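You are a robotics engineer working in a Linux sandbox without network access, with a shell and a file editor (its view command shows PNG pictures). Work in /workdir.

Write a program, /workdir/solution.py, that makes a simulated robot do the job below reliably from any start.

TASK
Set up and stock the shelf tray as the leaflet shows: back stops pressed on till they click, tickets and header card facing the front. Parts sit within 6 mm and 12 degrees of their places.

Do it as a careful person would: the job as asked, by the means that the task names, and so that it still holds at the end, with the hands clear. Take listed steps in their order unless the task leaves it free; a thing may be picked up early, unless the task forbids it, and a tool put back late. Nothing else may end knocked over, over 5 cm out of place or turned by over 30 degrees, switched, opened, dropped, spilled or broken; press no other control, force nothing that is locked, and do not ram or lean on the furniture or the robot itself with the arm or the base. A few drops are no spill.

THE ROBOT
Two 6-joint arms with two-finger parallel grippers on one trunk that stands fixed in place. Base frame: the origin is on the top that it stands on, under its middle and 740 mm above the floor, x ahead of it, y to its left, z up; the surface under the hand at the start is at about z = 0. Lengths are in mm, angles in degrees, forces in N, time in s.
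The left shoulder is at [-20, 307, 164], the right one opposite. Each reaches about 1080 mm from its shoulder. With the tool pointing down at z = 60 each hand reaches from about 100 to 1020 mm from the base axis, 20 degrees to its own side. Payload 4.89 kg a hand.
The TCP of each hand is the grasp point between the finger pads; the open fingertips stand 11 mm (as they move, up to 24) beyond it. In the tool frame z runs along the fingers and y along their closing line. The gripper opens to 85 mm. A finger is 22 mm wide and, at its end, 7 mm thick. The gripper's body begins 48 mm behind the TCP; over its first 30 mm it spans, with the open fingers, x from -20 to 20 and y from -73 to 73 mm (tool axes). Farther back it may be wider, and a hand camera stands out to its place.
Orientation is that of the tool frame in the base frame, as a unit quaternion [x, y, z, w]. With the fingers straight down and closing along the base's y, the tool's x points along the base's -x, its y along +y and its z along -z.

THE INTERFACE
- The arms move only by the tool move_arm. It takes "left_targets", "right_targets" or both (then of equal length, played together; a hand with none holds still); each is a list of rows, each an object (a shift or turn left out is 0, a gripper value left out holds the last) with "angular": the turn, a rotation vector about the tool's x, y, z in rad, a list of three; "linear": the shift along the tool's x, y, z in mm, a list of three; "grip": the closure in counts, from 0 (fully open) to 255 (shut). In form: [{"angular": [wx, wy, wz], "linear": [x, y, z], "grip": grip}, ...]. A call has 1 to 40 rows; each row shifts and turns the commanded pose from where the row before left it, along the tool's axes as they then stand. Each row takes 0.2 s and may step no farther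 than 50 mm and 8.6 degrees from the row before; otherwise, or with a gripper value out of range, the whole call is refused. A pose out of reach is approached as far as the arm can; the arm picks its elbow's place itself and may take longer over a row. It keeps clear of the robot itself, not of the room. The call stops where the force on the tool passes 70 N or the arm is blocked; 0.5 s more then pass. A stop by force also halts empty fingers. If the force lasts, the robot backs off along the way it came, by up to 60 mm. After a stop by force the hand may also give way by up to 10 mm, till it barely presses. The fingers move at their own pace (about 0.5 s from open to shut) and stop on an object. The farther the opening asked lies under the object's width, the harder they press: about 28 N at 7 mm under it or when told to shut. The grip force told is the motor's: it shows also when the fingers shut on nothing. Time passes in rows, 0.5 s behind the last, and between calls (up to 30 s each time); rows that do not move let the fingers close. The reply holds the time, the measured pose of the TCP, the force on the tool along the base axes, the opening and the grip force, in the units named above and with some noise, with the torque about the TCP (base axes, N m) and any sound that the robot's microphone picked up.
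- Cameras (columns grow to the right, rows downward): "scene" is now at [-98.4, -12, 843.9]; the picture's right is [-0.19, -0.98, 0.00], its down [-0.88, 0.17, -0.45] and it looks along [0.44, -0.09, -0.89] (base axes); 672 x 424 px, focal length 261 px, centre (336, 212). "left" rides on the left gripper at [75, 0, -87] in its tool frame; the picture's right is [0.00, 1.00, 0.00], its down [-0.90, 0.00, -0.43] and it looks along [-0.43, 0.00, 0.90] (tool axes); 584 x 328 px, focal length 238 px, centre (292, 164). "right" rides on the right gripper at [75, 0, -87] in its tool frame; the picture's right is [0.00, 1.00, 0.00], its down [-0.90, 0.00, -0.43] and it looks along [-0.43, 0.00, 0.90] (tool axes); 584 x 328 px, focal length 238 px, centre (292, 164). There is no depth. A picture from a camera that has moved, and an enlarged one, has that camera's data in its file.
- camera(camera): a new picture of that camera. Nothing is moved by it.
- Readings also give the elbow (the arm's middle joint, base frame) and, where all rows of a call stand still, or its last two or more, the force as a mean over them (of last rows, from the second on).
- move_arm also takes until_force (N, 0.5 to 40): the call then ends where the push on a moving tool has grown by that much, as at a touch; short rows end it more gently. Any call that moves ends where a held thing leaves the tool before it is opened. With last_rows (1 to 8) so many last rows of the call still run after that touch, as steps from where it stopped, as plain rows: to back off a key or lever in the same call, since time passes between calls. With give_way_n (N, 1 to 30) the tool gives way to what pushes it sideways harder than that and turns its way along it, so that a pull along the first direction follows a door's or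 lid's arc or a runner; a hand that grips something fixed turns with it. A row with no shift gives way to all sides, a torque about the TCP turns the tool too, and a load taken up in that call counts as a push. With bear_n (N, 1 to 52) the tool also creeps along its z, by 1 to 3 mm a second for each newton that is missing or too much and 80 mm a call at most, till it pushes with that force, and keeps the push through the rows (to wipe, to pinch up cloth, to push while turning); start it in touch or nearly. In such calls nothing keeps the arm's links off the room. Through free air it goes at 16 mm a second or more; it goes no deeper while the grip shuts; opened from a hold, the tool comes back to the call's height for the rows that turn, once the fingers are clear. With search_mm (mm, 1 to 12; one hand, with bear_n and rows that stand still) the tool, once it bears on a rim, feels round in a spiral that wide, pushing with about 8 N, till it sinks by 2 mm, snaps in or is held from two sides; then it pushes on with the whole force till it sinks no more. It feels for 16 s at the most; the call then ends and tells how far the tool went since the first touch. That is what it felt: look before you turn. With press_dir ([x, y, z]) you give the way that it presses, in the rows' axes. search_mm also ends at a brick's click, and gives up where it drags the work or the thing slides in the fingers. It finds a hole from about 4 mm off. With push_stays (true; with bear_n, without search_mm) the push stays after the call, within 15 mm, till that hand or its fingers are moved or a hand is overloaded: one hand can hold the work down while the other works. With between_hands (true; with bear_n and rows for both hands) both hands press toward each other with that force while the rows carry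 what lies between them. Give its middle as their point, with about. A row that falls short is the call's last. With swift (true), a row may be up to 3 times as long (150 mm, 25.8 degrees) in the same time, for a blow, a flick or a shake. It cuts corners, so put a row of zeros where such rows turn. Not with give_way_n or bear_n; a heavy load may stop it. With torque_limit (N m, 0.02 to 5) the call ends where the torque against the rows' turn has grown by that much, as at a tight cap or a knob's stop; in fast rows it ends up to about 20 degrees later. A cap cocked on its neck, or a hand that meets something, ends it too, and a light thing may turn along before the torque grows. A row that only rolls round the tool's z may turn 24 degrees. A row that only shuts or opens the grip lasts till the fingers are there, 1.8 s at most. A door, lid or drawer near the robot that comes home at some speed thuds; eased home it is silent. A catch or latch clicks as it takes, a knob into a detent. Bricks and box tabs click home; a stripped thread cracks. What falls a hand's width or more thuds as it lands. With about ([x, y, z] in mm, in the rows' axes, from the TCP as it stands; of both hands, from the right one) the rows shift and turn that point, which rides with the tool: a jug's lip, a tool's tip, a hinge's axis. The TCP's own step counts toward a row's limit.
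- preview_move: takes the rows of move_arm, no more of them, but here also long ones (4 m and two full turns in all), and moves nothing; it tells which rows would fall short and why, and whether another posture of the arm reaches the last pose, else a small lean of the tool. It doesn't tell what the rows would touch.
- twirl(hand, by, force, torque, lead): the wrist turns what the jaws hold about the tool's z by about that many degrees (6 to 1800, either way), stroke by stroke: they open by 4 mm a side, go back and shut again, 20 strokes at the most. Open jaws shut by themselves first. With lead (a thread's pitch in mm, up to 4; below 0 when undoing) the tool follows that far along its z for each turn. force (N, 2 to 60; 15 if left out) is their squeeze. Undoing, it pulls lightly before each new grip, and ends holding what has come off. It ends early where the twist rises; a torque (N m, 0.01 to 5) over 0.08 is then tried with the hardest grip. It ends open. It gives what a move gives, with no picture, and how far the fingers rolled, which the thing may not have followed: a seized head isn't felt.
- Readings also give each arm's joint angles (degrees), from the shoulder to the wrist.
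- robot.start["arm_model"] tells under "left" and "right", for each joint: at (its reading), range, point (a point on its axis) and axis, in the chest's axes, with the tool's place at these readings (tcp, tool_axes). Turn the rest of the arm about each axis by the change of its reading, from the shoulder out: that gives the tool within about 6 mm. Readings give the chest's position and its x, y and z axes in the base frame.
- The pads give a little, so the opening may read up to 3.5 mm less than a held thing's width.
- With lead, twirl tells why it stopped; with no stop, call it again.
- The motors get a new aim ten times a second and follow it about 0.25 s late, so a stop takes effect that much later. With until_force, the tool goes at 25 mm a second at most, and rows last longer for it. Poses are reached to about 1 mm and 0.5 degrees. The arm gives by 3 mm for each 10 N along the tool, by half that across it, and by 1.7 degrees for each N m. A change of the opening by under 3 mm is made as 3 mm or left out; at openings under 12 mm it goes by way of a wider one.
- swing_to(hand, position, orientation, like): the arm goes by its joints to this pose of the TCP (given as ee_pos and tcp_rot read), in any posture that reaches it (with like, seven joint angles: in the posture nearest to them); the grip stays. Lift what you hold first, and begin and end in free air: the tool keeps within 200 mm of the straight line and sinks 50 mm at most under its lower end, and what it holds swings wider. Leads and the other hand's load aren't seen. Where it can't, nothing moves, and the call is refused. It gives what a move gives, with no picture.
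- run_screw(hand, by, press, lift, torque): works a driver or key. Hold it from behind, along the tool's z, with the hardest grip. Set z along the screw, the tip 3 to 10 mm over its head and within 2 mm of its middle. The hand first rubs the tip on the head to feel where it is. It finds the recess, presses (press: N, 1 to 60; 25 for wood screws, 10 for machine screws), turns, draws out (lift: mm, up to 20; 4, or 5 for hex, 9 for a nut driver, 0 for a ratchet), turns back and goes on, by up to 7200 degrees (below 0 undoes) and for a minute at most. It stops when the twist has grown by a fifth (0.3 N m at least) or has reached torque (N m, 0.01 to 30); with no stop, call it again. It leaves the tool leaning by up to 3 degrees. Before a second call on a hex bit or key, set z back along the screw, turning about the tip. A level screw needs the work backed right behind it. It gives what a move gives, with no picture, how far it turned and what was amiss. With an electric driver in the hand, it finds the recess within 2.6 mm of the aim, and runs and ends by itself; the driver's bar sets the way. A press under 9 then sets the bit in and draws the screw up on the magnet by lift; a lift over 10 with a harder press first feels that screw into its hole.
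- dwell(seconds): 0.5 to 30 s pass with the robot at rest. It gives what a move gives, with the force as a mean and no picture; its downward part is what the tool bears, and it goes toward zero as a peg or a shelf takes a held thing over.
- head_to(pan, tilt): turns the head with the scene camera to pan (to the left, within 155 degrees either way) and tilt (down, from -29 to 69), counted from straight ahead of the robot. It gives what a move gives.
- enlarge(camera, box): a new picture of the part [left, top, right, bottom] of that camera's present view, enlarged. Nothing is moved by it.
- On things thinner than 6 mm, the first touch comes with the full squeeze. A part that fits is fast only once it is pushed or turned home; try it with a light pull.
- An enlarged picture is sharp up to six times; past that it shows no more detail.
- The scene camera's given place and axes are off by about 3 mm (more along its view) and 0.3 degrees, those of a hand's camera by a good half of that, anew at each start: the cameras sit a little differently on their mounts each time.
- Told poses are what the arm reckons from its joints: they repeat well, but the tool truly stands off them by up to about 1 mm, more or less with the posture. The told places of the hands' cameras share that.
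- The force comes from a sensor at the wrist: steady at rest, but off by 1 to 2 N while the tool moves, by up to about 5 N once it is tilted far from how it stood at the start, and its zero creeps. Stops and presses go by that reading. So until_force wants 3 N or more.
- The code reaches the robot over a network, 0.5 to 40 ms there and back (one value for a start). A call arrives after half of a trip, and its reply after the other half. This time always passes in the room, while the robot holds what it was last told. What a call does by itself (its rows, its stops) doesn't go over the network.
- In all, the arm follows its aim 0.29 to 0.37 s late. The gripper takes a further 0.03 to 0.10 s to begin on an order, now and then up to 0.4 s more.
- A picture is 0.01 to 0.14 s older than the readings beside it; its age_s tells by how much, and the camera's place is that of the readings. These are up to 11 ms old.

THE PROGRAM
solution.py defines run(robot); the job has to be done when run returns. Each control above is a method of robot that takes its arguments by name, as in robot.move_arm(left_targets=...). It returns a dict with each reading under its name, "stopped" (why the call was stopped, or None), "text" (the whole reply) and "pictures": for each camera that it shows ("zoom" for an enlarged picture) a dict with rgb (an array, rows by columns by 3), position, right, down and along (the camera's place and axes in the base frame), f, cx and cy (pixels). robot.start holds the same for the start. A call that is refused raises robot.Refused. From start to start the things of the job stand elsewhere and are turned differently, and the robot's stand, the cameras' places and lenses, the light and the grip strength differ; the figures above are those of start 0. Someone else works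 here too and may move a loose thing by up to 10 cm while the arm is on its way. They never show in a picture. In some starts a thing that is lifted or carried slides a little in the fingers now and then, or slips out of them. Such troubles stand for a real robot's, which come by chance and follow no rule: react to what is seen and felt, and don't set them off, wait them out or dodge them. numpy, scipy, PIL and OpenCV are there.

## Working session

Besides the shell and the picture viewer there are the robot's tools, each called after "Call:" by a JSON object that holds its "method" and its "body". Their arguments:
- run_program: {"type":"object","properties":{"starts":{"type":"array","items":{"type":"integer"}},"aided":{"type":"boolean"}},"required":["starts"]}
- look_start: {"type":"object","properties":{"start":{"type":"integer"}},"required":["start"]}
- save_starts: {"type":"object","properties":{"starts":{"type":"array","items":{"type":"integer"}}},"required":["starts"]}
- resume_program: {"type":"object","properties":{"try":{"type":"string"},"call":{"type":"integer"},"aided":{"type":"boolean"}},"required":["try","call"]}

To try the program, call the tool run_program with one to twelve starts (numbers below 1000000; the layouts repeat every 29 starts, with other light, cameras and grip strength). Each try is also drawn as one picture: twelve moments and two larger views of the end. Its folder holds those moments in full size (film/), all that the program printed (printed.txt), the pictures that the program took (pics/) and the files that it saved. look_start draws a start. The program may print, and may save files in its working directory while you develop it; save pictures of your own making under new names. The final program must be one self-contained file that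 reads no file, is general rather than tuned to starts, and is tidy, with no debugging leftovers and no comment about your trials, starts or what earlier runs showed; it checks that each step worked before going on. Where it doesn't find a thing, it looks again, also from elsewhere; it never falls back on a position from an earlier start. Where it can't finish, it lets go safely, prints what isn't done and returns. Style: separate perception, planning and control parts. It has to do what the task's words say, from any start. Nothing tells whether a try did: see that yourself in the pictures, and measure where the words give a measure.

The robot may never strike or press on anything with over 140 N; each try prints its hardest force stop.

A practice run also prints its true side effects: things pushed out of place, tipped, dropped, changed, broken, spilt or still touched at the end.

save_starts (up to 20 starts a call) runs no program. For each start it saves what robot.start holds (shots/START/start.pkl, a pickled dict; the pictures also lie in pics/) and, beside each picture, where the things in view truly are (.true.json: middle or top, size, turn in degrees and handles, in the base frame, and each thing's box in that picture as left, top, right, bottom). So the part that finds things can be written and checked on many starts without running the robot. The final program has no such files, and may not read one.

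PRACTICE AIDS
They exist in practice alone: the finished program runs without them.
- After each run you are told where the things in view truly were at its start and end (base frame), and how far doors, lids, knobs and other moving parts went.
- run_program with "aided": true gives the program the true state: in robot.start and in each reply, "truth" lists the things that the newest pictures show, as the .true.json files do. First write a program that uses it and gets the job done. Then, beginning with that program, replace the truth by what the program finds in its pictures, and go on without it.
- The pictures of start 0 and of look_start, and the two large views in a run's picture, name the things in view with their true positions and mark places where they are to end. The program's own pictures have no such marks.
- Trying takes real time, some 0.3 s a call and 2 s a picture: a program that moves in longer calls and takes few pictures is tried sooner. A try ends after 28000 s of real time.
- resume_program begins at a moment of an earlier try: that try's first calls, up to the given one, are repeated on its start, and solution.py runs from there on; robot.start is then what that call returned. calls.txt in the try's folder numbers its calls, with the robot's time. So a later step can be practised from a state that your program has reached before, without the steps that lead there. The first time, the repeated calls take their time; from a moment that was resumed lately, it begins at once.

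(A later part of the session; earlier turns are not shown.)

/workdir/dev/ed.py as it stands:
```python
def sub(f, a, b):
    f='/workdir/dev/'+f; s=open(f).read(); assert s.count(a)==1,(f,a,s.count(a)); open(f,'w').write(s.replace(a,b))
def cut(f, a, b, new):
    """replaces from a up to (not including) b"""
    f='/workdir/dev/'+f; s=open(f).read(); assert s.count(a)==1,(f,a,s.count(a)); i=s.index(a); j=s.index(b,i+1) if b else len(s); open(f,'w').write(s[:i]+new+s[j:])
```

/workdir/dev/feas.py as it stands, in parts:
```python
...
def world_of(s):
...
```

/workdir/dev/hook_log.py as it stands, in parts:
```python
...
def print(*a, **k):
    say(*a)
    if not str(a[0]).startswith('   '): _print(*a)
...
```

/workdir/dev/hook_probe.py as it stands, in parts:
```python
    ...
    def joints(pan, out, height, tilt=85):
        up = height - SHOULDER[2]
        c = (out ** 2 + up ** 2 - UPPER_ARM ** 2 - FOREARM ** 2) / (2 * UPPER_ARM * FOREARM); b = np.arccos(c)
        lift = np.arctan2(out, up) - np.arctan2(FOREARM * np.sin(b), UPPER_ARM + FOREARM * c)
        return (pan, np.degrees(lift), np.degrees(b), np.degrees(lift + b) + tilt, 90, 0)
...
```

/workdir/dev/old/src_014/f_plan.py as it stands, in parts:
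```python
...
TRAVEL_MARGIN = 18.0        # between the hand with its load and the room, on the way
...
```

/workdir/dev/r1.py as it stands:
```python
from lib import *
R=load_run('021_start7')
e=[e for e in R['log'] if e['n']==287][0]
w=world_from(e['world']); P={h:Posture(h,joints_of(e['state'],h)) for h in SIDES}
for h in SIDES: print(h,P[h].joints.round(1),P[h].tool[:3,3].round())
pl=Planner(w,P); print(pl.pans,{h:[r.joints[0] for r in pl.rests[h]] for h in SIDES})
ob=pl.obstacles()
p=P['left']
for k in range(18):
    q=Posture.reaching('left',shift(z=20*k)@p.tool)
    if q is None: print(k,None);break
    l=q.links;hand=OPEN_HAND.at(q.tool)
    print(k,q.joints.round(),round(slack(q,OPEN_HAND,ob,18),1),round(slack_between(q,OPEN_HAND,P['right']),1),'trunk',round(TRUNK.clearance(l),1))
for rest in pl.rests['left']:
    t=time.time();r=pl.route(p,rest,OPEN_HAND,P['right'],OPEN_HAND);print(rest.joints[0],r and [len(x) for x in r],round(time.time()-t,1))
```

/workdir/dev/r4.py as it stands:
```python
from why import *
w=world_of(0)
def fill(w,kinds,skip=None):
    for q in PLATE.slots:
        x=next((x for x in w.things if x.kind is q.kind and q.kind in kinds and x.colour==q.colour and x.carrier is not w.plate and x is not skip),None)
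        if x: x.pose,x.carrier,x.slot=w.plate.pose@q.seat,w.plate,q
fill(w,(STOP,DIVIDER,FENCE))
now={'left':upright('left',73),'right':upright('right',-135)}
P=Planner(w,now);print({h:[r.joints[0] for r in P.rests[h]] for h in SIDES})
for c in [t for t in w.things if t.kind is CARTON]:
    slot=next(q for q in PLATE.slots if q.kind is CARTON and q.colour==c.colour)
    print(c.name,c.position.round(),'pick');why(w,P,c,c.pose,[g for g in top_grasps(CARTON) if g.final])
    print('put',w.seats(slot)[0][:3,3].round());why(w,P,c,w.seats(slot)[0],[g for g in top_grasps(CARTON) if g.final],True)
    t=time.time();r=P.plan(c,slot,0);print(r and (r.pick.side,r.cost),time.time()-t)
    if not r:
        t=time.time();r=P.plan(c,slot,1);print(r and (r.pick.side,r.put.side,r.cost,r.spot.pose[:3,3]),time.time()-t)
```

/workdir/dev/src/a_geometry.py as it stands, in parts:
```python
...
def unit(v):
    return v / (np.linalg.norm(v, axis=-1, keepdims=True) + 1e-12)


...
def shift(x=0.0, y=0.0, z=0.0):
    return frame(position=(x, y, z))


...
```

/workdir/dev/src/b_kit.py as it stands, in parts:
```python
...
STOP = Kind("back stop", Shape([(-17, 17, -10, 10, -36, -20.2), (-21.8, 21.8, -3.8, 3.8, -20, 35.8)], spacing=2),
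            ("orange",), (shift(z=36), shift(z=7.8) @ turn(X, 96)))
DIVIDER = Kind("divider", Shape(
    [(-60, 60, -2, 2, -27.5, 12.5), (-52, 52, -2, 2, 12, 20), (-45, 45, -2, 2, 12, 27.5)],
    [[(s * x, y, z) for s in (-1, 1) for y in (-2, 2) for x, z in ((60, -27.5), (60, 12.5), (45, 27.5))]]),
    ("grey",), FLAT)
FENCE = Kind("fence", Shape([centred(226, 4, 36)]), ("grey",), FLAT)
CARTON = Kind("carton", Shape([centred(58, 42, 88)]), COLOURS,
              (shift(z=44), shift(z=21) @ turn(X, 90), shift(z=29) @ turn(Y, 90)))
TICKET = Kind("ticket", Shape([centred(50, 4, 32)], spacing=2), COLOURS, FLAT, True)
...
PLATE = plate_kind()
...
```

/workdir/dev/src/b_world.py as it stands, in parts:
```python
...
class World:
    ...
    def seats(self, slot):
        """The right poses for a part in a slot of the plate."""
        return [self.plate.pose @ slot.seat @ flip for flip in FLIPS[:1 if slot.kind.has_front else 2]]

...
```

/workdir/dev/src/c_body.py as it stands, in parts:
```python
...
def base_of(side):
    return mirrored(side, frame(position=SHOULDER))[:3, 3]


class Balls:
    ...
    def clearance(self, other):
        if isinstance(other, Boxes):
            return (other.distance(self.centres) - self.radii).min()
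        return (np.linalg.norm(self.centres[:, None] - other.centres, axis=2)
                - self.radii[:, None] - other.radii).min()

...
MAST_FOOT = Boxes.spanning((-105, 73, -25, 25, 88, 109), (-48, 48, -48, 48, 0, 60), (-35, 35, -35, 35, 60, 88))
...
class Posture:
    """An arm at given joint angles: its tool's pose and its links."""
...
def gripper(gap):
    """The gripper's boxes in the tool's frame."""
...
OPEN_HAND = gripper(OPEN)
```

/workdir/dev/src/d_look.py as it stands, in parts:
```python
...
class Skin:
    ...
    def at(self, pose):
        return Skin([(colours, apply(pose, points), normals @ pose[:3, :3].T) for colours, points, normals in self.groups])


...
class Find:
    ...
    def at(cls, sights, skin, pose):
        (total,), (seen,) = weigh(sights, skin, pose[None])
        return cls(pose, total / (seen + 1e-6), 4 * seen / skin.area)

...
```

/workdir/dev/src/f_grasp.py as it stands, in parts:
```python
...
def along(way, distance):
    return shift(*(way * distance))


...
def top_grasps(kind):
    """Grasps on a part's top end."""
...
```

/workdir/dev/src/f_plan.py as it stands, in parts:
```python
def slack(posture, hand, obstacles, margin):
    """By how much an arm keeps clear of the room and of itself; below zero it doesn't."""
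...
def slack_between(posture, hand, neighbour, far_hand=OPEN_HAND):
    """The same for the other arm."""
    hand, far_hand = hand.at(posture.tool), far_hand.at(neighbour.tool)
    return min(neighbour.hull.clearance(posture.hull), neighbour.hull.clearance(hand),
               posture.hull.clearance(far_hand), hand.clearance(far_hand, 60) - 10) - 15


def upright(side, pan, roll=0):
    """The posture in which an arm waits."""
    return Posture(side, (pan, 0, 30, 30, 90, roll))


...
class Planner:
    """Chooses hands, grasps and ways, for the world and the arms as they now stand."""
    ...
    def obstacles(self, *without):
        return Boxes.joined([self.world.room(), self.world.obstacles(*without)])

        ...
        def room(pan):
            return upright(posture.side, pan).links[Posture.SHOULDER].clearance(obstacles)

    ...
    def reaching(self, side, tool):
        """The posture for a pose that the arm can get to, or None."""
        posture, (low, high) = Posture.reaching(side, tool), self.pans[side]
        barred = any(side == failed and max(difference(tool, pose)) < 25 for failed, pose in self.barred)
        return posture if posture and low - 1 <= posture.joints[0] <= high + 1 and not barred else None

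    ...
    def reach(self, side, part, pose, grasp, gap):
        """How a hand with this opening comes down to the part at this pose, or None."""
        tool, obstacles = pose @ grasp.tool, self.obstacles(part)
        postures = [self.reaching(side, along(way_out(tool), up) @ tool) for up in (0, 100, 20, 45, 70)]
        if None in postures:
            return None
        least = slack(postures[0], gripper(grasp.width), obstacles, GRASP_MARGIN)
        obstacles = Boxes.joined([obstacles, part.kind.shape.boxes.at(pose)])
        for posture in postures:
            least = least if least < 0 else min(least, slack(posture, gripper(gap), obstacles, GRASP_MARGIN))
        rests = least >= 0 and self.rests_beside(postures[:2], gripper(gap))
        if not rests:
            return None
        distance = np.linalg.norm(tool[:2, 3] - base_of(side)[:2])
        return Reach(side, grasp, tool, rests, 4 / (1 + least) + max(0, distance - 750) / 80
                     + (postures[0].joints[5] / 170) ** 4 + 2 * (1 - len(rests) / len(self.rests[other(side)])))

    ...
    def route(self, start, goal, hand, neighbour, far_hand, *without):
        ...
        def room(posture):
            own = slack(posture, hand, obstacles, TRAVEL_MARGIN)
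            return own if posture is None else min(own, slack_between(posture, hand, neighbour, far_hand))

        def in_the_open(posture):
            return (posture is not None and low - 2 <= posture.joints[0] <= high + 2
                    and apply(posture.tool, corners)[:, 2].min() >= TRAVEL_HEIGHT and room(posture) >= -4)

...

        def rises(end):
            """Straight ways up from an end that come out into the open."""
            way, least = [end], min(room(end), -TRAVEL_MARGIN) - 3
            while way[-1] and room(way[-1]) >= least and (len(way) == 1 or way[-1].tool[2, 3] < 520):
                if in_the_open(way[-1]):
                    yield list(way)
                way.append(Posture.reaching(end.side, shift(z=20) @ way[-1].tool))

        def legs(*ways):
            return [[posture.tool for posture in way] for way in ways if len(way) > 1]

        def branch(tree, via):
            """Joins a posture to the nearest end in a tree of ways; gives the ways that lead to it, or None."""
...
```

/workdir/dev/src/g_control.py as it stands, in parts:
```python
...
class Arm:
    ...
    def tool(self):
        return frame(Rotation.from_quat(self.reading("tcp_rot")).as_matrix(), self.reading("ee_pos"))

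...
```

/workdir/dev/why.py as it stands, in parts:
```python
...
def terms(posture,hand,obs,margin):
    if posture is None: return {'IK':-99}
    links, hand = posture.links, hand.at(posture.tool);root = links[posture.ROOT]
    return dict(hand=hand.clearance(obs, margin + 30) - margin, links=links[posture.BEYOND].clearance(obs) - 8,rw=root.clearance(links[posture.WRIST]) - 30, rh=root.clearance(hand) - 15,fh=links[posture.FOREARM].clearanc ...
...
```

View /tmp/t.png

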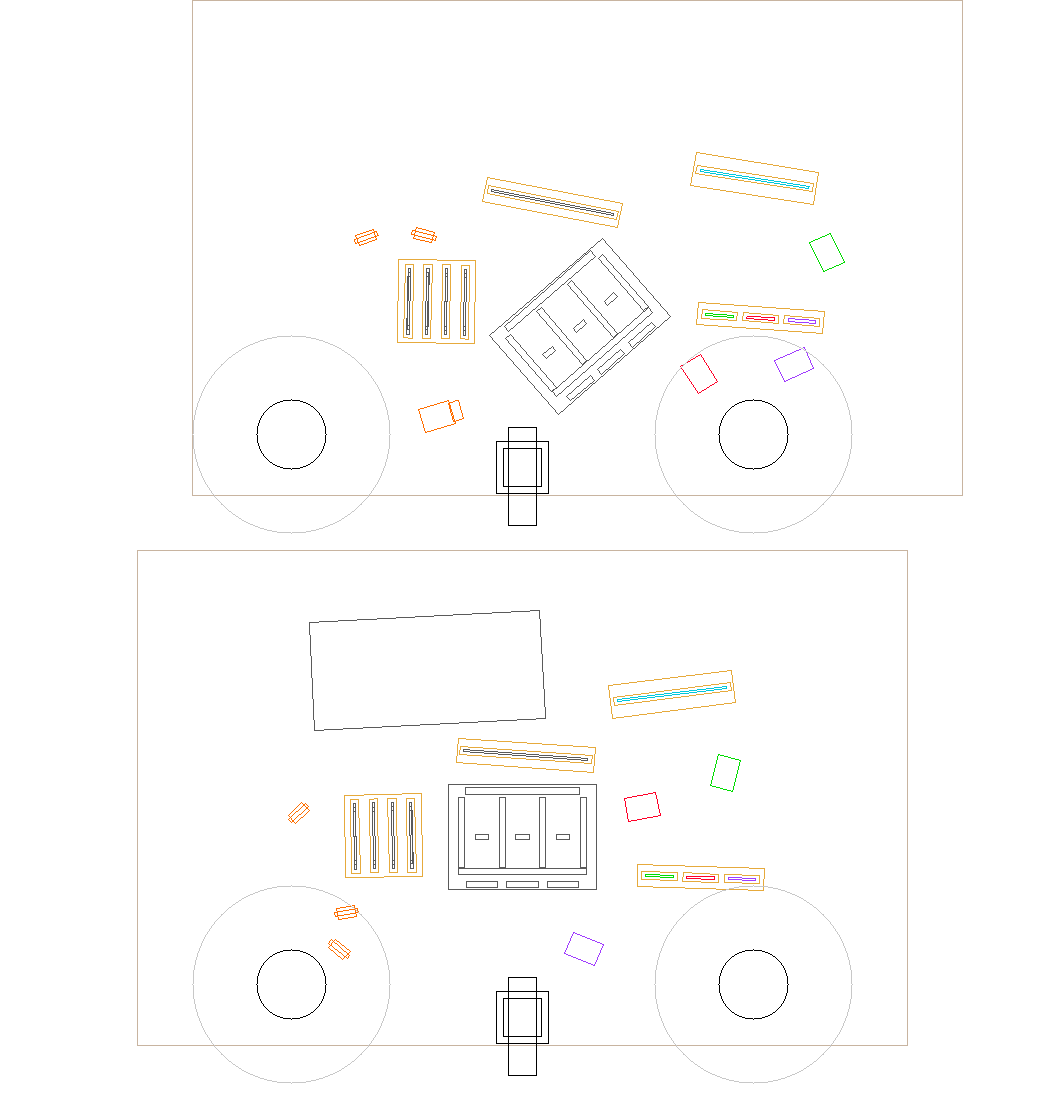

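```bash
cd /workdir/dev; python3 - <<'E'
from ed import *
cut('src/f_plan.py','''        def rises(end):''','''        def legs(''','''        def rises(end):
            """Ways up from an end that come out into the open: straight, or else bent towards the shoulder."""
            way, least = [end], min(room(end), -TRAVEL_MARGIN) - 3
            inward = unit((base_of(end.side) - end.tool[:3, 3]) * (1, 1, 0))
            while way[-1] and (len(way) == 1 or way[-1].tool[2, 3] < 520):
                if in_the_open(way[-1]):
                    yield list(way)
                    least = -4
                up, bent = (Posture.reaching(end.side, along(step, 20) @ way[-1].tool) for step in (Z, 0.5 * Z + inward))
                way.append(up if room(up) >= least else bent if room(bent) >= -4 else None)

''')
sub('src/f_plan.py','for up in (0, 100, 20, 45, 70)]','for up in (0, 104, 20, 45, 70)]')
E
python3 r1.py | tail -2;  python3 - <<'E' 2>&1 | tail -30 | cut -c1-250
from why import *
w=world_of(27)
exec(open('r4.py').read().split('w=world_of(0)')[1].split('fill(w,(STOP')[0])
fill(w,(STOP,DIVIDER,FENCE,CARTON))
now={'left':upright('left',0),'right':upright('right',0)}
P=Planner(w,now)
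c=next(t for t in w.things if t.name=='red ticket');slot=next(q for q in PLATE.slots if q.kind is TICKET and q.colour==c.colour)
seat=w.seats(slot)[0]
for lean in (60,):
    for g in [g for g in top_grasps(TICKET) if abs(np.degrees(np.arctan2(g.tool[1,2],-g.tool[2,2]))-lean)<1 and g.opening>60]:
        print(lean,P.reach('right',c,seat,g,g.release) is not None)
        for up in (0,20,45,70,100):
            p=Posture.reaching('right',shift(z=up)@seat@g.tool)
            t=terms(p,gripper(g.release),P.obstacles(c),1)
            body=gripper(g.release).at(p.tool)
            print('  ',up,{k:round(float(v),1) for k,v in t.items()},sorted([(round(body.clearance(b),1),n) for n,b in [(x.name,x.boxes) for x in w.things if x is not c]+[('foot',MAST_FOOT)]])[:2])
E
```

```text
0.0 [19, 31, 27, 46] 3.7
40.0 None 8.7
60 False
   0 {'hand': 3.9, 'links': 78.1, 'rw': 256.6, 'rh': 305.7, 'fh': 65.9, 'th': 37.4, 'tl': 46.8} [(np.float64(4.9), 'foot'), (np.float64(7.8), 'plate')]
   20 {'hand': 3.4, 'links': 98.1, 'rw': 256.8, 'rh': 302.0, 'fh': 63.2, 'th': 37.1, 'tl': 55.4} [(np.float64(4.4), 'foot'), (np.float64(18.3), 'fence')]
   45 {'hand': 1.5, 'links': 104.0, 'rw': 257.0, 'rh': 297.8, 'fh': 59.6, 'th': 40.6, 'tl': 64.9} [(np.float64(2.5), 'foot'), (np.float64(20.2), 'green carton')]
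   70 {'hand': 9.5, 'links': 104.0, 'rw': 257.3, 'rh': 293.3, 'fh': 55.8, 'th': 44.7, 'tl': 74.3} [(np.float64(10.5), 'foot'), (np.float64(25.9), 'green carton')]
   100 {'hand': 23.9, 'links': 104.0, 'rw': 257.6, 'rh': 287.8, 'fh': 51.1, 'th': 49.7, 'tl': 85.3} [(np.float64(24.9), 'foot'), (40.0, 'back stop')]
60 False
   0 {'hand': 2.2, 'links': 78.1, 'rw': 256.6, 'rh': 333.7, 'fh': 106.6, 'th': 37.4, 'tl': 46.8} [(np.float64(4.9), 'foot'), (np.float64(7.8), 'plate')]
   20 {'hand': 3.4, 'links': 98.1, 'rw': 256.8, 'rh': 327.3, 'fh': 104.1, 'th': 37.1, 'tl': 55.4} [(np.float64(4.4), 'foot'), (np.float64(18.3), 'fence')]
   45 {'hand': 1.5, 'links': 104.0, 'rw': 257.0, 'rh': 319.7, 'fh': 100.9, 'th': 40.6, 'tl': 64.9} [(np.float64(2.5), 'foot'), (np.float64(20.2), 'green carton')]
   70 {'hand': 9.5, 'links': 104.0, 'rw': 257.3, 'rh': 312.5, 'fh': 97.4, 'th': 44.7, 'tl': 74.3} [(np.float64(10.5), 'foot'), (np.float64(25.9), 'green carton')]
   100 {'hand': 23.9, 'links': 104.0, 'rw': 257.6, 'rh': 304.5, 'fh': 93.1, 'th': 49.7, 'tl': 85.3} [(np.float64(24.9), 'foot'), (40.0, 'back stop')]
```

```bash
cd /workdir/dev; python3 - <<'E' 2>&1 | tail -30 | cut -c1-250
from why import *
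w=world_of(27)
exec(open('r4.py').read().split('w=world_of(0)')[1].split('fill(w,(STOP')[0])
fill(w,(STOP,DIVIDER,FENCE,CARTON))
now={'left':upright('left',0),'right':upright('right',0)}
P=Planner(w,now)
c=next(t for t in w.things if t.name=='red ticket');slot=next(q for q in PLATE.slots if q.kind is TICKET and q.colour==c.colour)
seat=w.seats(slot)[0]
g=[g for g in top_grasps(TICKET) if abs(np.degrees(np.arctan2(g.tool[1,2],-g.tool[2,2]))-60)<1 and g.opening>60][0]
p=Posture.reaching('right',seat@g.tool);print(p.joints.round(),p.links.centres[[23,39,44,49]].round())
for pan in range(-165,170,15):
    rest=upright('left',pan)
    d=np.linalg.norm(rest.hull.centres[:,None]-p.hull.centres,axis=2)-rest.hull.radii[:,None]-p.hull.radii
    print(pan,round(slack(rest,OPEN_HAND,P.obstacles(),30)),round(slack_between(p,gripper(56),rest)),[int(i) for i in np.unravel_index(d.argmin(),d.shape)],end=' | ')
E
```

```text
[ 80.  40.  87.  72. 119. -18.] [[  80. -144.  488.]
 [ 151.  160.  250.]
 [  26.  181.  250.]
 [  37.  243.  160.]]
-165 2 32 [3, 49] | -150 -52 32 [3, 49] | -135 -83 32 [3, 49] | -120 -93 32 [3, 49] | -105 -93 32 [3, 49] | -90 -67 32 [3, 49] | -75 -23 25 [5, 49] | -60 30 1 [5, 49] | -45 30 -24 [5, 49] | -30 30 -49 [5, 49] | -15 30 -74 [9, 49] | 0 30 -114 [9, 49] 
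```

```bash
cd /workdir/dev; ls; wc -l src/*; cat build.sh; cat hook_log.py
```

```text
allfeas.sh
build.sh
c1.py
c2.py
c3.py
colours.pkl
d1.py
d2.py
diag.py
dims.py
e1.py
e2.py
e3.py
e4.py
e5.py
e6.py
e7.py
ed.py
f3.py
faces.py
faces2.py
feas.py
hook_drop.py
hook_log.py
hook_probe.py
hook_truth.py
hook_x.py
j1.py
lib.py
m1.py
m2.py
m3.py
old
ortho.py
p.sh
pl.py
pr.py
r1.py
r2.py
r3.py
r4.py
r5.py
s1.py
s2.py
s3.py
sh1.py
sh2.py
show.py
src
sum.py
t2.py
t3.py
t4.py
t5.py
t6.py
t7.py
t_plate.py
top.py
tr.sh
tt.py
v1.py
v2.py
why.py
xlib.py
   178 src/a_geometry.py
   116 src/b_kit.py
    99 src/b_world.py
   148 src/c_body.py
   342 src/d_look.py
   151 src/e_fit.py
    73 src/e_stock.py
   124 src/e_track.py
   135 src/f_grasp.py
   357 src/f_plan.py
   170 src/g_control.py
   392 src/h_job.py
  2285 total
#!/bin/bash
cd /workdir/dev; cat src/*.py "$@" > ../solution.py; python3 -m py_compile ../solution.py && wc -l ../solution.py


# ---------------------------------------------------------------- dev logging
import pickle, sys, traceback, re
LOG, EVENTS = [], []
def _tag(depth=2):
    f = sys._getframe(depth); tag = []
    while f and len(tag) < 7:
        if f.f_code.co_name not in ('play', 'do_step', 'run', 'call', '<module>', '<listcomp>', '<lambda>', 'w', '<genexpr>', 'follow', 'go'): tag.append(f.f_code.co_name)
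        if f.f_code.co_name == 'run': break
        f = f.f_back
    return '<'.join(tag)
class Spy:
    def __init__(s, robot):
        s._r, s.start, s.Refused, s.n, s.truth, s.state = robot, robot.start, robot.Refused, 0, robot.start.get('truth'), dict(robot.start)
    def __getattr__(s, name):
        def call(**kw):
            r = getattr(s._r, name)(**kw); s.n += 1; tag = _tag()
            if 'truth' in r: s.truth = r['truth']
            if 'left_ee_pos' in r: s.state = {k: v for k, v in r.items() if k not in ('pictures', 'truth')}
            e = dict(n=s.n, name=name, tag=tag, state=s.state, truth=r.get('truth'), kw={k: v for k, v in kw.items() if not k.endswith('targets')}, side=next((k[:-8] for k in kw if k.endswith('targets')), kw.get('camera')))
            if r.get('pictures'):
                e['pic'] = {k: v for k, v in list(r['pictures'].values())[0].items() if k != 'rgb'}; e['world'] = snap()
            LOG.append(e)
            if name == 'move_arm':
                h = e['side']; extra = ' '.join(l for l in r['text'].split('\n') if not l.startswith(('t:', 'left', 'right', 'chest', 'head', 'stopped')))
                st = re.sub(r'stopped in row (\d+).*changed by as much.*', r'TOUCH\1', r['stopped'] or '')
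                say(f"#{s.n} t{r['t']:.0f} {h[0]} {tag} {r[h+'_ee_pos']} F{r[h+'_force']} T{r[h+'_torque']} g{r[h+'_finger_gap']}/{r[h+'_grasp_force']}", st[:110], extra[:250])
            return r
        return call
LINES = []
_print = print
def say(*a): LINES.append(' '.join(map(str, a)))
def print(*a, **k):
    say(*a)
    if not str(a[0]).startswith('   '): _print(*a)
def snap():
    w = JOB.world if JOB else None
    if w is None: return None
    ks = w.kit
    return dict(table=w.table, kit=[(t.kind.name, t.colour, t.pose.copy(), ks.index(t.carrier) if t.carrier else None, t.carrier.kind.slots.index(t.slot) if t.carrier else None, t.found, t.doubtful) for t in ks],
                holds={h: (ks.index(a.hold.part), a.hold.pose.copy()) for h, a in JOB.arms.items() if a.hold}, lenses={k: (l.trust, l.error, l.gains, l.table_seen) for k, l in JOB.cameras.lenses.items()})
_refine, _presence, _search, _calibrate = refine, presence, search, calibrate
def refine(views, world, thing, reach):
    f = _refine(views, world, thing, reach); t = _tag()
    if 'orient' not in t: say('   fit', t, thing.name, f.pose[:3, 3].round(1), round(heading(f.pose), 2), 'moved', (inverse(thing.pose) @ f.pose)[:2, 3].round(1), round(heading(inverse(thing.pose) @ f.pose), 1), 'sup %.2f' % f.support, f.count, f.doubt.round(2))
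    return f
def presence(views, world, thing):
    f = _presence(views, world, thing); say('   presence', _tag(), thing.name, '%.2f/%.2f' % (f.share, f.looks)); return f
def search(sights, skin, kind, *a, **k):
    f = _search(sights, skin, kind, *a, **k); say('   search', kind.name, f.pose[:3, 3].round(), round(heading(f.pose)), '%.2f/%.2f' % (f.share, f.looks)); return f
def calibrate(views, *a):
    r = _calibrate(views, *a); say('   calibrated', len(views), r and (r[0].round(2), r[1][:3, 3].round(1), round(heading(r[1]), 2))); return r
_touch, _fit_fallen, _orient = Job.touch, fit_fallen, orient_by_print
def touch(job, arm, pose, above, force):
    r = _touch(job, arm, pose, above, force); d = inverse(pose) @ arm.tool @ arm.hold.pose; say('   short %.1f' % r, d[:2, 3].round(1), np.degrees(rotation_vector(d)).round(1)); return r
Job.touch = touch
def fit_fallen(views, world, part, pose):
    sp, sup = _fit_fallen(views, world, part, pose); say('   fallen', part.name, len(views), sp.pose[:3, 3].round(1), 'up', sp.pose[:3, 2].round(2), 'head', round(heading(sp.pose)), sp.carrier and sp.carrier.name, 'sup %.2f' % sup); return sp, sup
def orient_by_print(views, world, part):
    r = _orient(views, world, part); say('   print', part.name, len(views), 'votes', r, 'head', round(heading(part.pose)), 'up %.2f' % part.pose[2, 2]); return r
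_pick = Job.carry_out
def w(job, c):
    say('== CARRY', f'(after #{job.arms["left"].robot.n})', c.part.name, c.pick.side, c.put.side, 'cost %.1f' % c.cost, 'from', c.part.pose[:3, 3].round(), 'to', c.spot.pose[:3, 3].round(1), round(heading(c.spot.pose)), c.spot.carrier and c.spot.carrier.name, 'grasp', c.pick.grasp.tool[:3, 3].round(), c.pick.grasp.tool[:3, 2].round(2), c.pick.grasp.width)
    _pick(job, c)
Job.carry_out = w
JOB = None
def run(robot):
    global JOB
    JOB = Job(Spy(robot))
    try: globals().get('MAIN', Job.run)(JOB)
    except Exception: say(traceback.format_exc()); _print(traceback.format_exc()[-400:])
    finally:
        open('trace.txt', 'w').write('\n'.join(LINES) + '\n')
        pickle.dump(dict(log=LOG, end=snap(), start={k: v for k, v in robot.start.items() if k != 'pictures'}), open('log.pkl', 'wb'))
```

```bash
cd /workdir/dev; cat src/h_job.py
```

```text
# =====================================================================================
# THE JOB
# =====================================================================================

class Rig:
    """The arms and cameras in the room: gets about and keeps the world up to date."""

    def __init__(self, robot):
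        readings = dict(robot.start)
        self.arms = {side: Arm(robot, side, readings) for side in SIDES}
        self.cameras = Cameras(robot, self.arms)
        self.world, self.barred = None, []
        self.sightings = {}     # the plate's pose as each hand sees it

    def planner(self):
        return Planner(self.world, {side: arm.posture for side, arm in self.arms.items()}, self.barred)

    def follow(self, arm, legs, gap=None):
        """Goes along a route; an end that the arm doesn't get to is not tried again."""
        hold = arm.hold
        try:
            arm.follow(legs, gap)
        except Setback:
            if legs and arm.hold is hold:
                self.barred.append((arm.side, legs[-1][-1]))
            raise

    def travel(self, side, tool, rests=None, gap=None):
        """Brings a hand to a pose, and first the other arm to one of the rests, or to any that leaves room."""
        arm, idle, planner = self.arms[side], self.arms[other(side)], self.planner()
        goal = Posture.reaching(side, tool)
        rests = (rests or planner.rests_beside([goal], arm.hand) or [idle.posture]) if goal else []
        for rest in sorted(rests, key=lambda rest: abs(rest.joints[0] - idle.posture.joints[0])):
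            there = np.abs(rest.joints - idle.posture.joints).max() < 3
            aside = [] if there else planner.route(idle.posture, rest, idle.hand, arm.posture, arm.hand)
            legs = None if aside is None else planner.route(arm.posture, goal, arm.hand, rest, idle.hand)
            if legs is not None:
                self.follow(idle, aside)
                self.follow(arm, legs, gap)
                return
        self.barred.append((side, tool))
        raise Setback(f"there is no way for the {side} arm")

    def look_from(self, side, point, height, turns, around=None):
        """Pictures of a point by a hand's camera, with the hand turned in these ways as far as it can be."""
        arm, planner, views = self.arms[side], self.planner(), []
        postures = filter(None, (planner.outlook(side, point, height, degrees) for degrees in turns))
        now = arm.posture.joints[5]
        for posture in sorted(postures, key=lambda posture: -posture.joints[5] * now):
            with contextlib.suppress(Setback):
                self.travel(side, posture.tool, gap=None if arm.hold else OPEN)
                views.append(self.cameras.take(side, around))
        return views

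    def look_at(self, point, height, turns, around=None):
        """The same by the nearer free hand, and by the other one if that gets less than half of the pictures."""
        views = []
        for side in sorted(SIDES, key=lambda side: (bool(self.arms[side].hold), np.linalg.norm(base_of(side) - point))):
            if 2 * len(views) < len(turns):
                views += self.look_from(side, point, height, turns, around)
        return views

    def scene_views(self):
        tiles = [Boxes.spanning((x - 220, x + 220, y - 250, y + 250, 0, 0)) for x in (150, 550) for y in (-450, 0, 450)]
        return [self.cameras.take("scene")] + [self.cameras.take("scene", tile.corners()) for tile in tiles]

    def survey(self):
        """Looks from on high without panning a shoulder, then from nearer by, and finds all things."""
        views = []
        for side, arm in self.arms.items():
            arm.move_by(80 * Z)
            for roll in sorted((-120, 0, 120), key=lambda roll: -roll * arm.posture.joints[5]):
                arm.follow([[p.tool for p in swing(arm.posture, upright(side, arm.posture.joints[0], roll))]])
                views.append(self.cameras.take(side))
        views = self.scene_views() + views
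        self.world = World(table_spans(views))
        take_stock(views, self.world)
        for side in SIDES:
            outward = 1 if side == "left" else -1
            middle = self.world.table[1].mean()
            for x, y, turns in ((430, 120, (0,)), (400, 400, (0,)), (180, 300, (180,))):
                views += self.look_from(side, (x, middle + outward * y), 400, turns)
        self.world = World(table_spans(views))
        take_stock(views, self.world)
        self.hunt(views)

    def hunt(self, views):
        """Looks from ever new places for what is missing on the table."""
        (near, _), (right, left) = self.world.table
        places = [(x, y, 0) for y in np.linspace(right + 250, left - 250, 4) for x in (near + 180, 500)]
        for place, degrees in zip(places + places, itertools.cycle((90, 270, 180))):
            if all(thing.kind is STOCK_BOX for thing in self.world.missing):
                return
            views += self.look_at(place, 300, [degrees])
            take_stock(views, self.world)

    def calibrate(self, side):
        """Learns how a hand's camera sits, from pictures of the plate with the hand turned."""
        plate = self.world.plate
        views = self.look_from(side, plate.position, 230, (0, 180)) + self.look_from(side, plate.position, 130, (90, 270))
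        result = calibrate(views, plate.pose, self.world.obstacles(plate))
        if result:
            self.cameras.lenses[side].error, self.sightings[side] = result
            self.world.move(plate, self.sightings[side])

    def measure(self, views, thing, reach):
        """Brings a thing's pose up to date; tells whether the views bear it out."""
        fit = refine(views, self.world, thing, reach)
        if fit.support > 0.3:
            self.world.move(thing, fit.pose)
        return fit.support > 0.3

    def measure_round(self, views, part, distance):
        """Measures what stands on the table round a part, and looks for what has gone from there."""
        for thing in self.world.things:
            if (thing is not part and not thing.carrier and thing.kind is not LEAFLET
                    and thing.boxes.distance(part.position[None])[0] < distance and not self.measure(views, thing, 6)):
                seen = presence(views, self.world, thing)
                if seen.share < 0 and seen.looks > 0.3:
                    self.world.lose(thing)

    def look_round(self, point):
        """Pictures of the table round a point, from all sides."""
        area = Boxes.spanning(centred(450, 450, 0)).at(shift(*point[:2]))
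        return self.look_at(point, 220, (0, 120, 240)), self.cameras.take("scene", area.corners())

    def find_again(self, thing):
        """Looks for a thing round the place where it last was, then all over the table."""
        world = self.world
        world.lose(thing)
        near, far = self.look_round(thing.position)
        if thing.kind in PARTS:
            self.measure_round(near, thing, 160)
            self.pin_down(near + [far], thing)
        take_stock(near + [far], world)
        self.hunt(near + [far])

    def pin_down(self, views, part):
        """Looks closely at the places where a lost part may be."""
        for pose in likely_poses(views, self.world, part)[:3]:
            close = self.look_at(pose[:3, 3], 170, (60, 180, 300), part.kind.shape.boxes.grown(20).at(pose).corners())
            spot, support = fit_fallen(close, self.world, part, pose)
            if support > 0.35:
                vars(part).update(vars(spot), found=True, doubtful=part.kind in PRINTS)
                return
        part.carrier, part.slot, part.doubtful = None, None, part.kind in PRINTS

    def read_print(self, part):
        """Looks at a part from one side after the other, till its print tells which way round it is."""
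        facing, views, votes = heading(part.pose), [], 0
        for turned, back in ((90, 90), (-90, 90), (90, 0), (-90, 0), (45, 60), (-135, 60)):
            point = part.position - apply(turn(Z, facing + turned), back * X)
            new = self.look_at(point, 110 + 2 * part.position[2], [facing + turned], part.boxes.grown(15).corners())
            if new and self.measure(views + new, part, 7):
                views += new
                votes = orient_by_print(views, self.world, part)
            if votes >= (2 if part.kind.has_front else 1):
                break
        if not views:
            self.find_again(part)
        part.doubtful = not views or not votes and part.kind.has_front and not part.slot


# Where a part is tried in its slot, along and across, from where that seems to be.
TRIALS = sorted(itertools.product(both_signs((0, 1.8, 3.6, 5.4)), both_signs((0, 1.8, 3.6))),
                key=lambda offset: np.hypot(offset[0], 1.4 * offset[1]))[:21]


class Job(Rig):
    """Carries the parts to their places, step by step."""

    def size_up(self, carry):
        """From over the part, measures it and its neighbours, and sees that the hand can still come down."""
        part, pick, world = carry.part, carry.pick, self.world
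        self.measure_round([self.cameras.take(pick.side)], part, 110)
        views = [self.cameras.take(pick.side, part.boxes.grown(18).corners())]
        seen = part.found and self.measure(views, part, 7) and presence(views, world, part)
        if not seen or seen.share < 0.2 and seen.looks > 0.05:
            self.retry(pick, part if part.found else part.carrier)
            raise Setback(f"the {part.name} wasn't where it had been")
        if not self.planner().reach(pick.side, part, part.pose, pick.grasp, pick.grasp.opening):
            raise Setback(f"there is no room for the fingers at the {part.name}")

    def retry(self, reach, thing):
        """Finds a thing again after a failure; if it was where it was thought to be, that reach is at fault."""
        before = thing.position
        self.find_again(thing)
        if np.linalg.norm(thing.position - before) < 3:
            self.barred.append((reach.side, reach.tool))

    def pick(self, carry):
        arm, part, grasp = self.arms[carry.pick.side], carry.part, carry.pick.grasp
        way = way_out(carry.pick.tool)
        self.travel(arm.side, along(way, 90) @ carry.pick.tool, carry.pick.rests, grasp.opening)
        self.size_up(carry)
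        try:
            self.grip(arm, part, grasp, way)
        except Setback:
            arm.set_gap(grasp.opening)
            arm.move_by(60 * way, 8)
            self.retry(carry.pick, part)
            raise
        arm.move_by(30 * way, 8)

    def grip(self, arm, part, grasp, way):
        """Feels its way down to a part and shuts the fingers. For a low grasp, it first feels for the ground."""
        tool = part.pose @ grasp.tool
        growth = (fingertip(grasp.width) - fingertip(grasp.opening)) * -(tool[:3, 2] @ way)
        if arm.feel(along(way, growth + 8 if grasp.low else 0) @ tool, way, 6):
            raise Setback(f"the fingers met something beside the {part.name}")
        if grasp.low:
            touched = arm.feel(along(way, -growth - 3) @ tool, way, 4, 1.5)
            arm.go(along(way, growth + 0.6) @ arm.aim if touched else tool)
        arm.take_hold(part, grasp)

    def hand_over(self, carry):
        giver, taker, part, grasp = self.arms[carry.pick.side], self.arms[carry.put.side], carry.part, carry.put.grasp
        self.travel(giver.side, carry.meeting @ inverse(giver.hold.pose))
        tool = part.pose @ grasp.tool
        self.travel(taker.side, tool @ shift(z=-120), [giver.posture], grasp.opening)
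        try:
            if taker.feel(tool, -tool[:3, 2], 6):
                raise Setback(f"the fingers met something beside the {part.name}")
            taker.take_hold(part, grasp)
        except Setback:
            self.barred.append((taker.side, tool))
            taker.set_gap(grasp.opening)
            taker.go(tool @ shift(z=-120))
            raise
        giver.let_go()
        giver.go(giver.aim @ shift(z=-120))

    def touch(self, arm, pose, above, force):
        """Lowers the held part to a pose from this far above it; tells how far short of it it ends."""
        tool = pose @ inverse(arm.hold.pose)
        height = (arm.aim - tool)[2, 3]
        if height < above + 3:
            arm.move_by((above + 4 - height) * Z, 8)
        if not arm.feel(shift(z=above) @ tool, Z, 6):
            arm.aim = arm.tool
            arm.feel(shift(z=-3 - 0.3 * force) @ tool, Z, force, 1.2)
        return (arm.tool - tool)[2, 3]

    def feel_slide(self, arm, spot, most):
        """Sets the part on its slot's rim. That tells how far it has slid in the fingers, and levels a long one."""
        force = 18 if arm.hold.part.kind.shape.size[0] > 100 else 5
        slid = self.touch(arm, spot.pose @ shift(0, -4.5, spot.slot.rim), most + 2, force)
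        arm.hold.pose = arm.hold.pose @ shift(z=-max(slid, 0))

    def lower(self, arm, spot):
        """Feels the held part down onto its spot, firmly enough for a slot's lead-in to guide it."""
        part, rim = arm.hold.part, spot.slot.rim if spot.slot else 0
        near, force = (rim / 2, 10) if rim else (9, 5)
        short = self.touch(arm, spot.pose, rim + 12, force)
        for count, offset in enumerate(TRIALS):
            if short < near:
                return
            if rim and count in (0, 9):
                self.feel_slide(arm, spot, short)
            short = self.touch(arm, spot.pose @ shift(*offset), max(rim, short) + 3, force)
        if short >= near:
            part.doubtful = True
            arm.move_by(60 * Z, 10)
            raise Setback(f"the {part.name} didn't go into its place")

    def press(self, arm):
        """Pushes straight down on a back stop; tells whether it has clicked."""
        if not arm.clicked:
            arm.feel(shift(z=-14) @ arm.aim, Z, 36, 1.0)
            arm.play([arm.aim])
        return arm.clicked

    def press_on_top(self, arm, part):
        """The same with the shut fingertips."""
        top = shift(*apply(part.pose, part.kind.height / 2 * Z)) @ turn(Z, heading(arm.aim) + 90) @ DOWN
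        self.travel(arm.side, shift(z=fingertip(0) + 25) @ top, gap=0)
        arm.feel(shift(z=fingertip(0) - 4) @ top, Z, 5, 1.5)
        self.press(arm)
        arm.move_by(80 * Z, 15)

    def take_aim(self, carry):
        """From over a slot, measures where it is. A hand's load hides much, so its earlier sighting counts for more."""
        side, spot, carrier = carry.put.side, carry.spot, carry.spot.carrier
        seat, sighting = inverse(carrier.pose) @ spot.pose, self.sightings.get(side, frame())
        if not self.measure([self.cameras.take(side)], carrier, 5):
            self.retry(carry.put, carrier)
            raise Setback(f"the {carrier.name} wasn't where it had been")
        if max(difference(sighting, carrier.pose)) < 3.5:
            self.world.move(carrier, between(sighting, carrier.pose, 0.3))
        spot.pose = carrier.pose @ seat

    def put(self, carry):
        arm, part, spot = self.arms[carry.put.side], carry.part, carry.spot
        over = shift(z=TRAVEL_HEIGHT + 2 - arm.hand.at(carry.put.tool).corners()[..., 2].min())
        self.travel(arm.side, over @ carry.put.tool, carry.put.rests)
        if spot.carrier:
            self.take_aim(carry)
        arm.clicked = False
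        self.lower(arm, spot)
        snaps = part.kind is STOP and spot.carrier
        if snaps:
            self.press(arm)
        arm.let_go()
        vars(part).update(vars(spot), found=True, doubtful=part.doubtful or part.kind.has_front)
        arm.move_by(80 * Z, 15)
        if snaps and not arm.clicked:
            self.press_on_top(arm, part)
        if snaps and not arm.clicked:
            part.carrier, part.slot, part.found = None, None, False
            raise Setback(f"the {part.name} didn't click")

    def carry_out(self, carry):
        if not carry.part.hold:
            self.pick(carry)
        if carry.meeting is not None:
            self.hand_over(carry)
        self.put(carry)

    def inspect(self, slots):
        """Looks at the parts in these slots with each hand, from front and back; tells whether all is well."""
        world, plate, views = self.world, self.world.plate, []
        for side, turns in zip(SIDES, ((50, 230), (130, 310))):
            own = self.look_from(side, plate.position, 200, heading(plate.pose) + np.array(turns))
            if self.measure(own, plate, 4):
                self.sightings[side] = plate.pose
            views += own
        for part in [part for part in world.riders(plate) if part.slot in slots]:
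            fit = refine(views, world, part, 4)
            if fit.count > 40 and (fit.support < 0.25 or difference(fit.pose, plate.pose @ part.slot.seat)[0] > 4):
                self.find_again(part)
        return not world.open_slots(slots)

    def prepare(self, kind):
        """Finds what is lost, and looks at the parts of this kind that are in doubt."""
        for thing in self.world.missing:
            if not thing.found and thing.position.any() and thing.kind is not STOCK_BOX:
                self.find_again(thing)
        for part in self.world.things:
            if part.kind is kind and part.doubtful and kind in PRINTS:
                self.read_print(part)
            elif part.kind is kind:
                part.doubtful = False

    def do_step(self, slots):
        """Fills the slots of one step of the leaflet; tells whether that has worked."""
        for _ in range(8 + 4 * len(slots)):
            try:
                self.prepare(slots[0].kind)
                empty = self.world.open_slots(slots)
                if not empty:
                    if self.inspect(slots):
                        return True
                    continue
                carry = self.world.plate.found and self.planner().next_carry(empty)
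                if carry:
                    self.carry_out(carry)
                elif self.barred:
                    self.barred.clear()
                else:
                    break
            except Setback as setback:
                print(f"Setback: {setback}.")
        return False

    def let_go_safely(self):
        for arm in self.arms.values():
            with contextlib.suppress(Setback):
                carry = arm.hold and self.planner().set_down(arm.hold.part)
                if carry:
                    self.put(carry)
            with contextlib.suppress(Setback):
                if arm.hold:
                    arm.feel(shift(z=-arm.aim[2, 3]) @ arm.aim, Z, 5)
                    arm.let_go()
                    arm.move_by(100 * Z)

    def run(self):
        self.survey()
        for side in SIDES if self.world.plate.found else ():
            self.calibrate(side)
        steps = [list(slots) for _, slots in itertools.groupby(PLATE.slots, lambda slot: slot.kind)]
        if all(self.do_step(slots) for slots in steps) and not self.inspect(PLATE.slots):
            all(self.do_step(slots) for slots in steps if self.world.open_slots(slots))
        self.let_go_safely()
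        undone = [Thing(slot.kind, slot.colour).name for slot in self.world.open_slots(PLATE.slots)]
        print("Not in place: " + ", ".join(undone) if undone else "The tray is set up and stocked.")


def run(robot):
    Job(robot).run()
```

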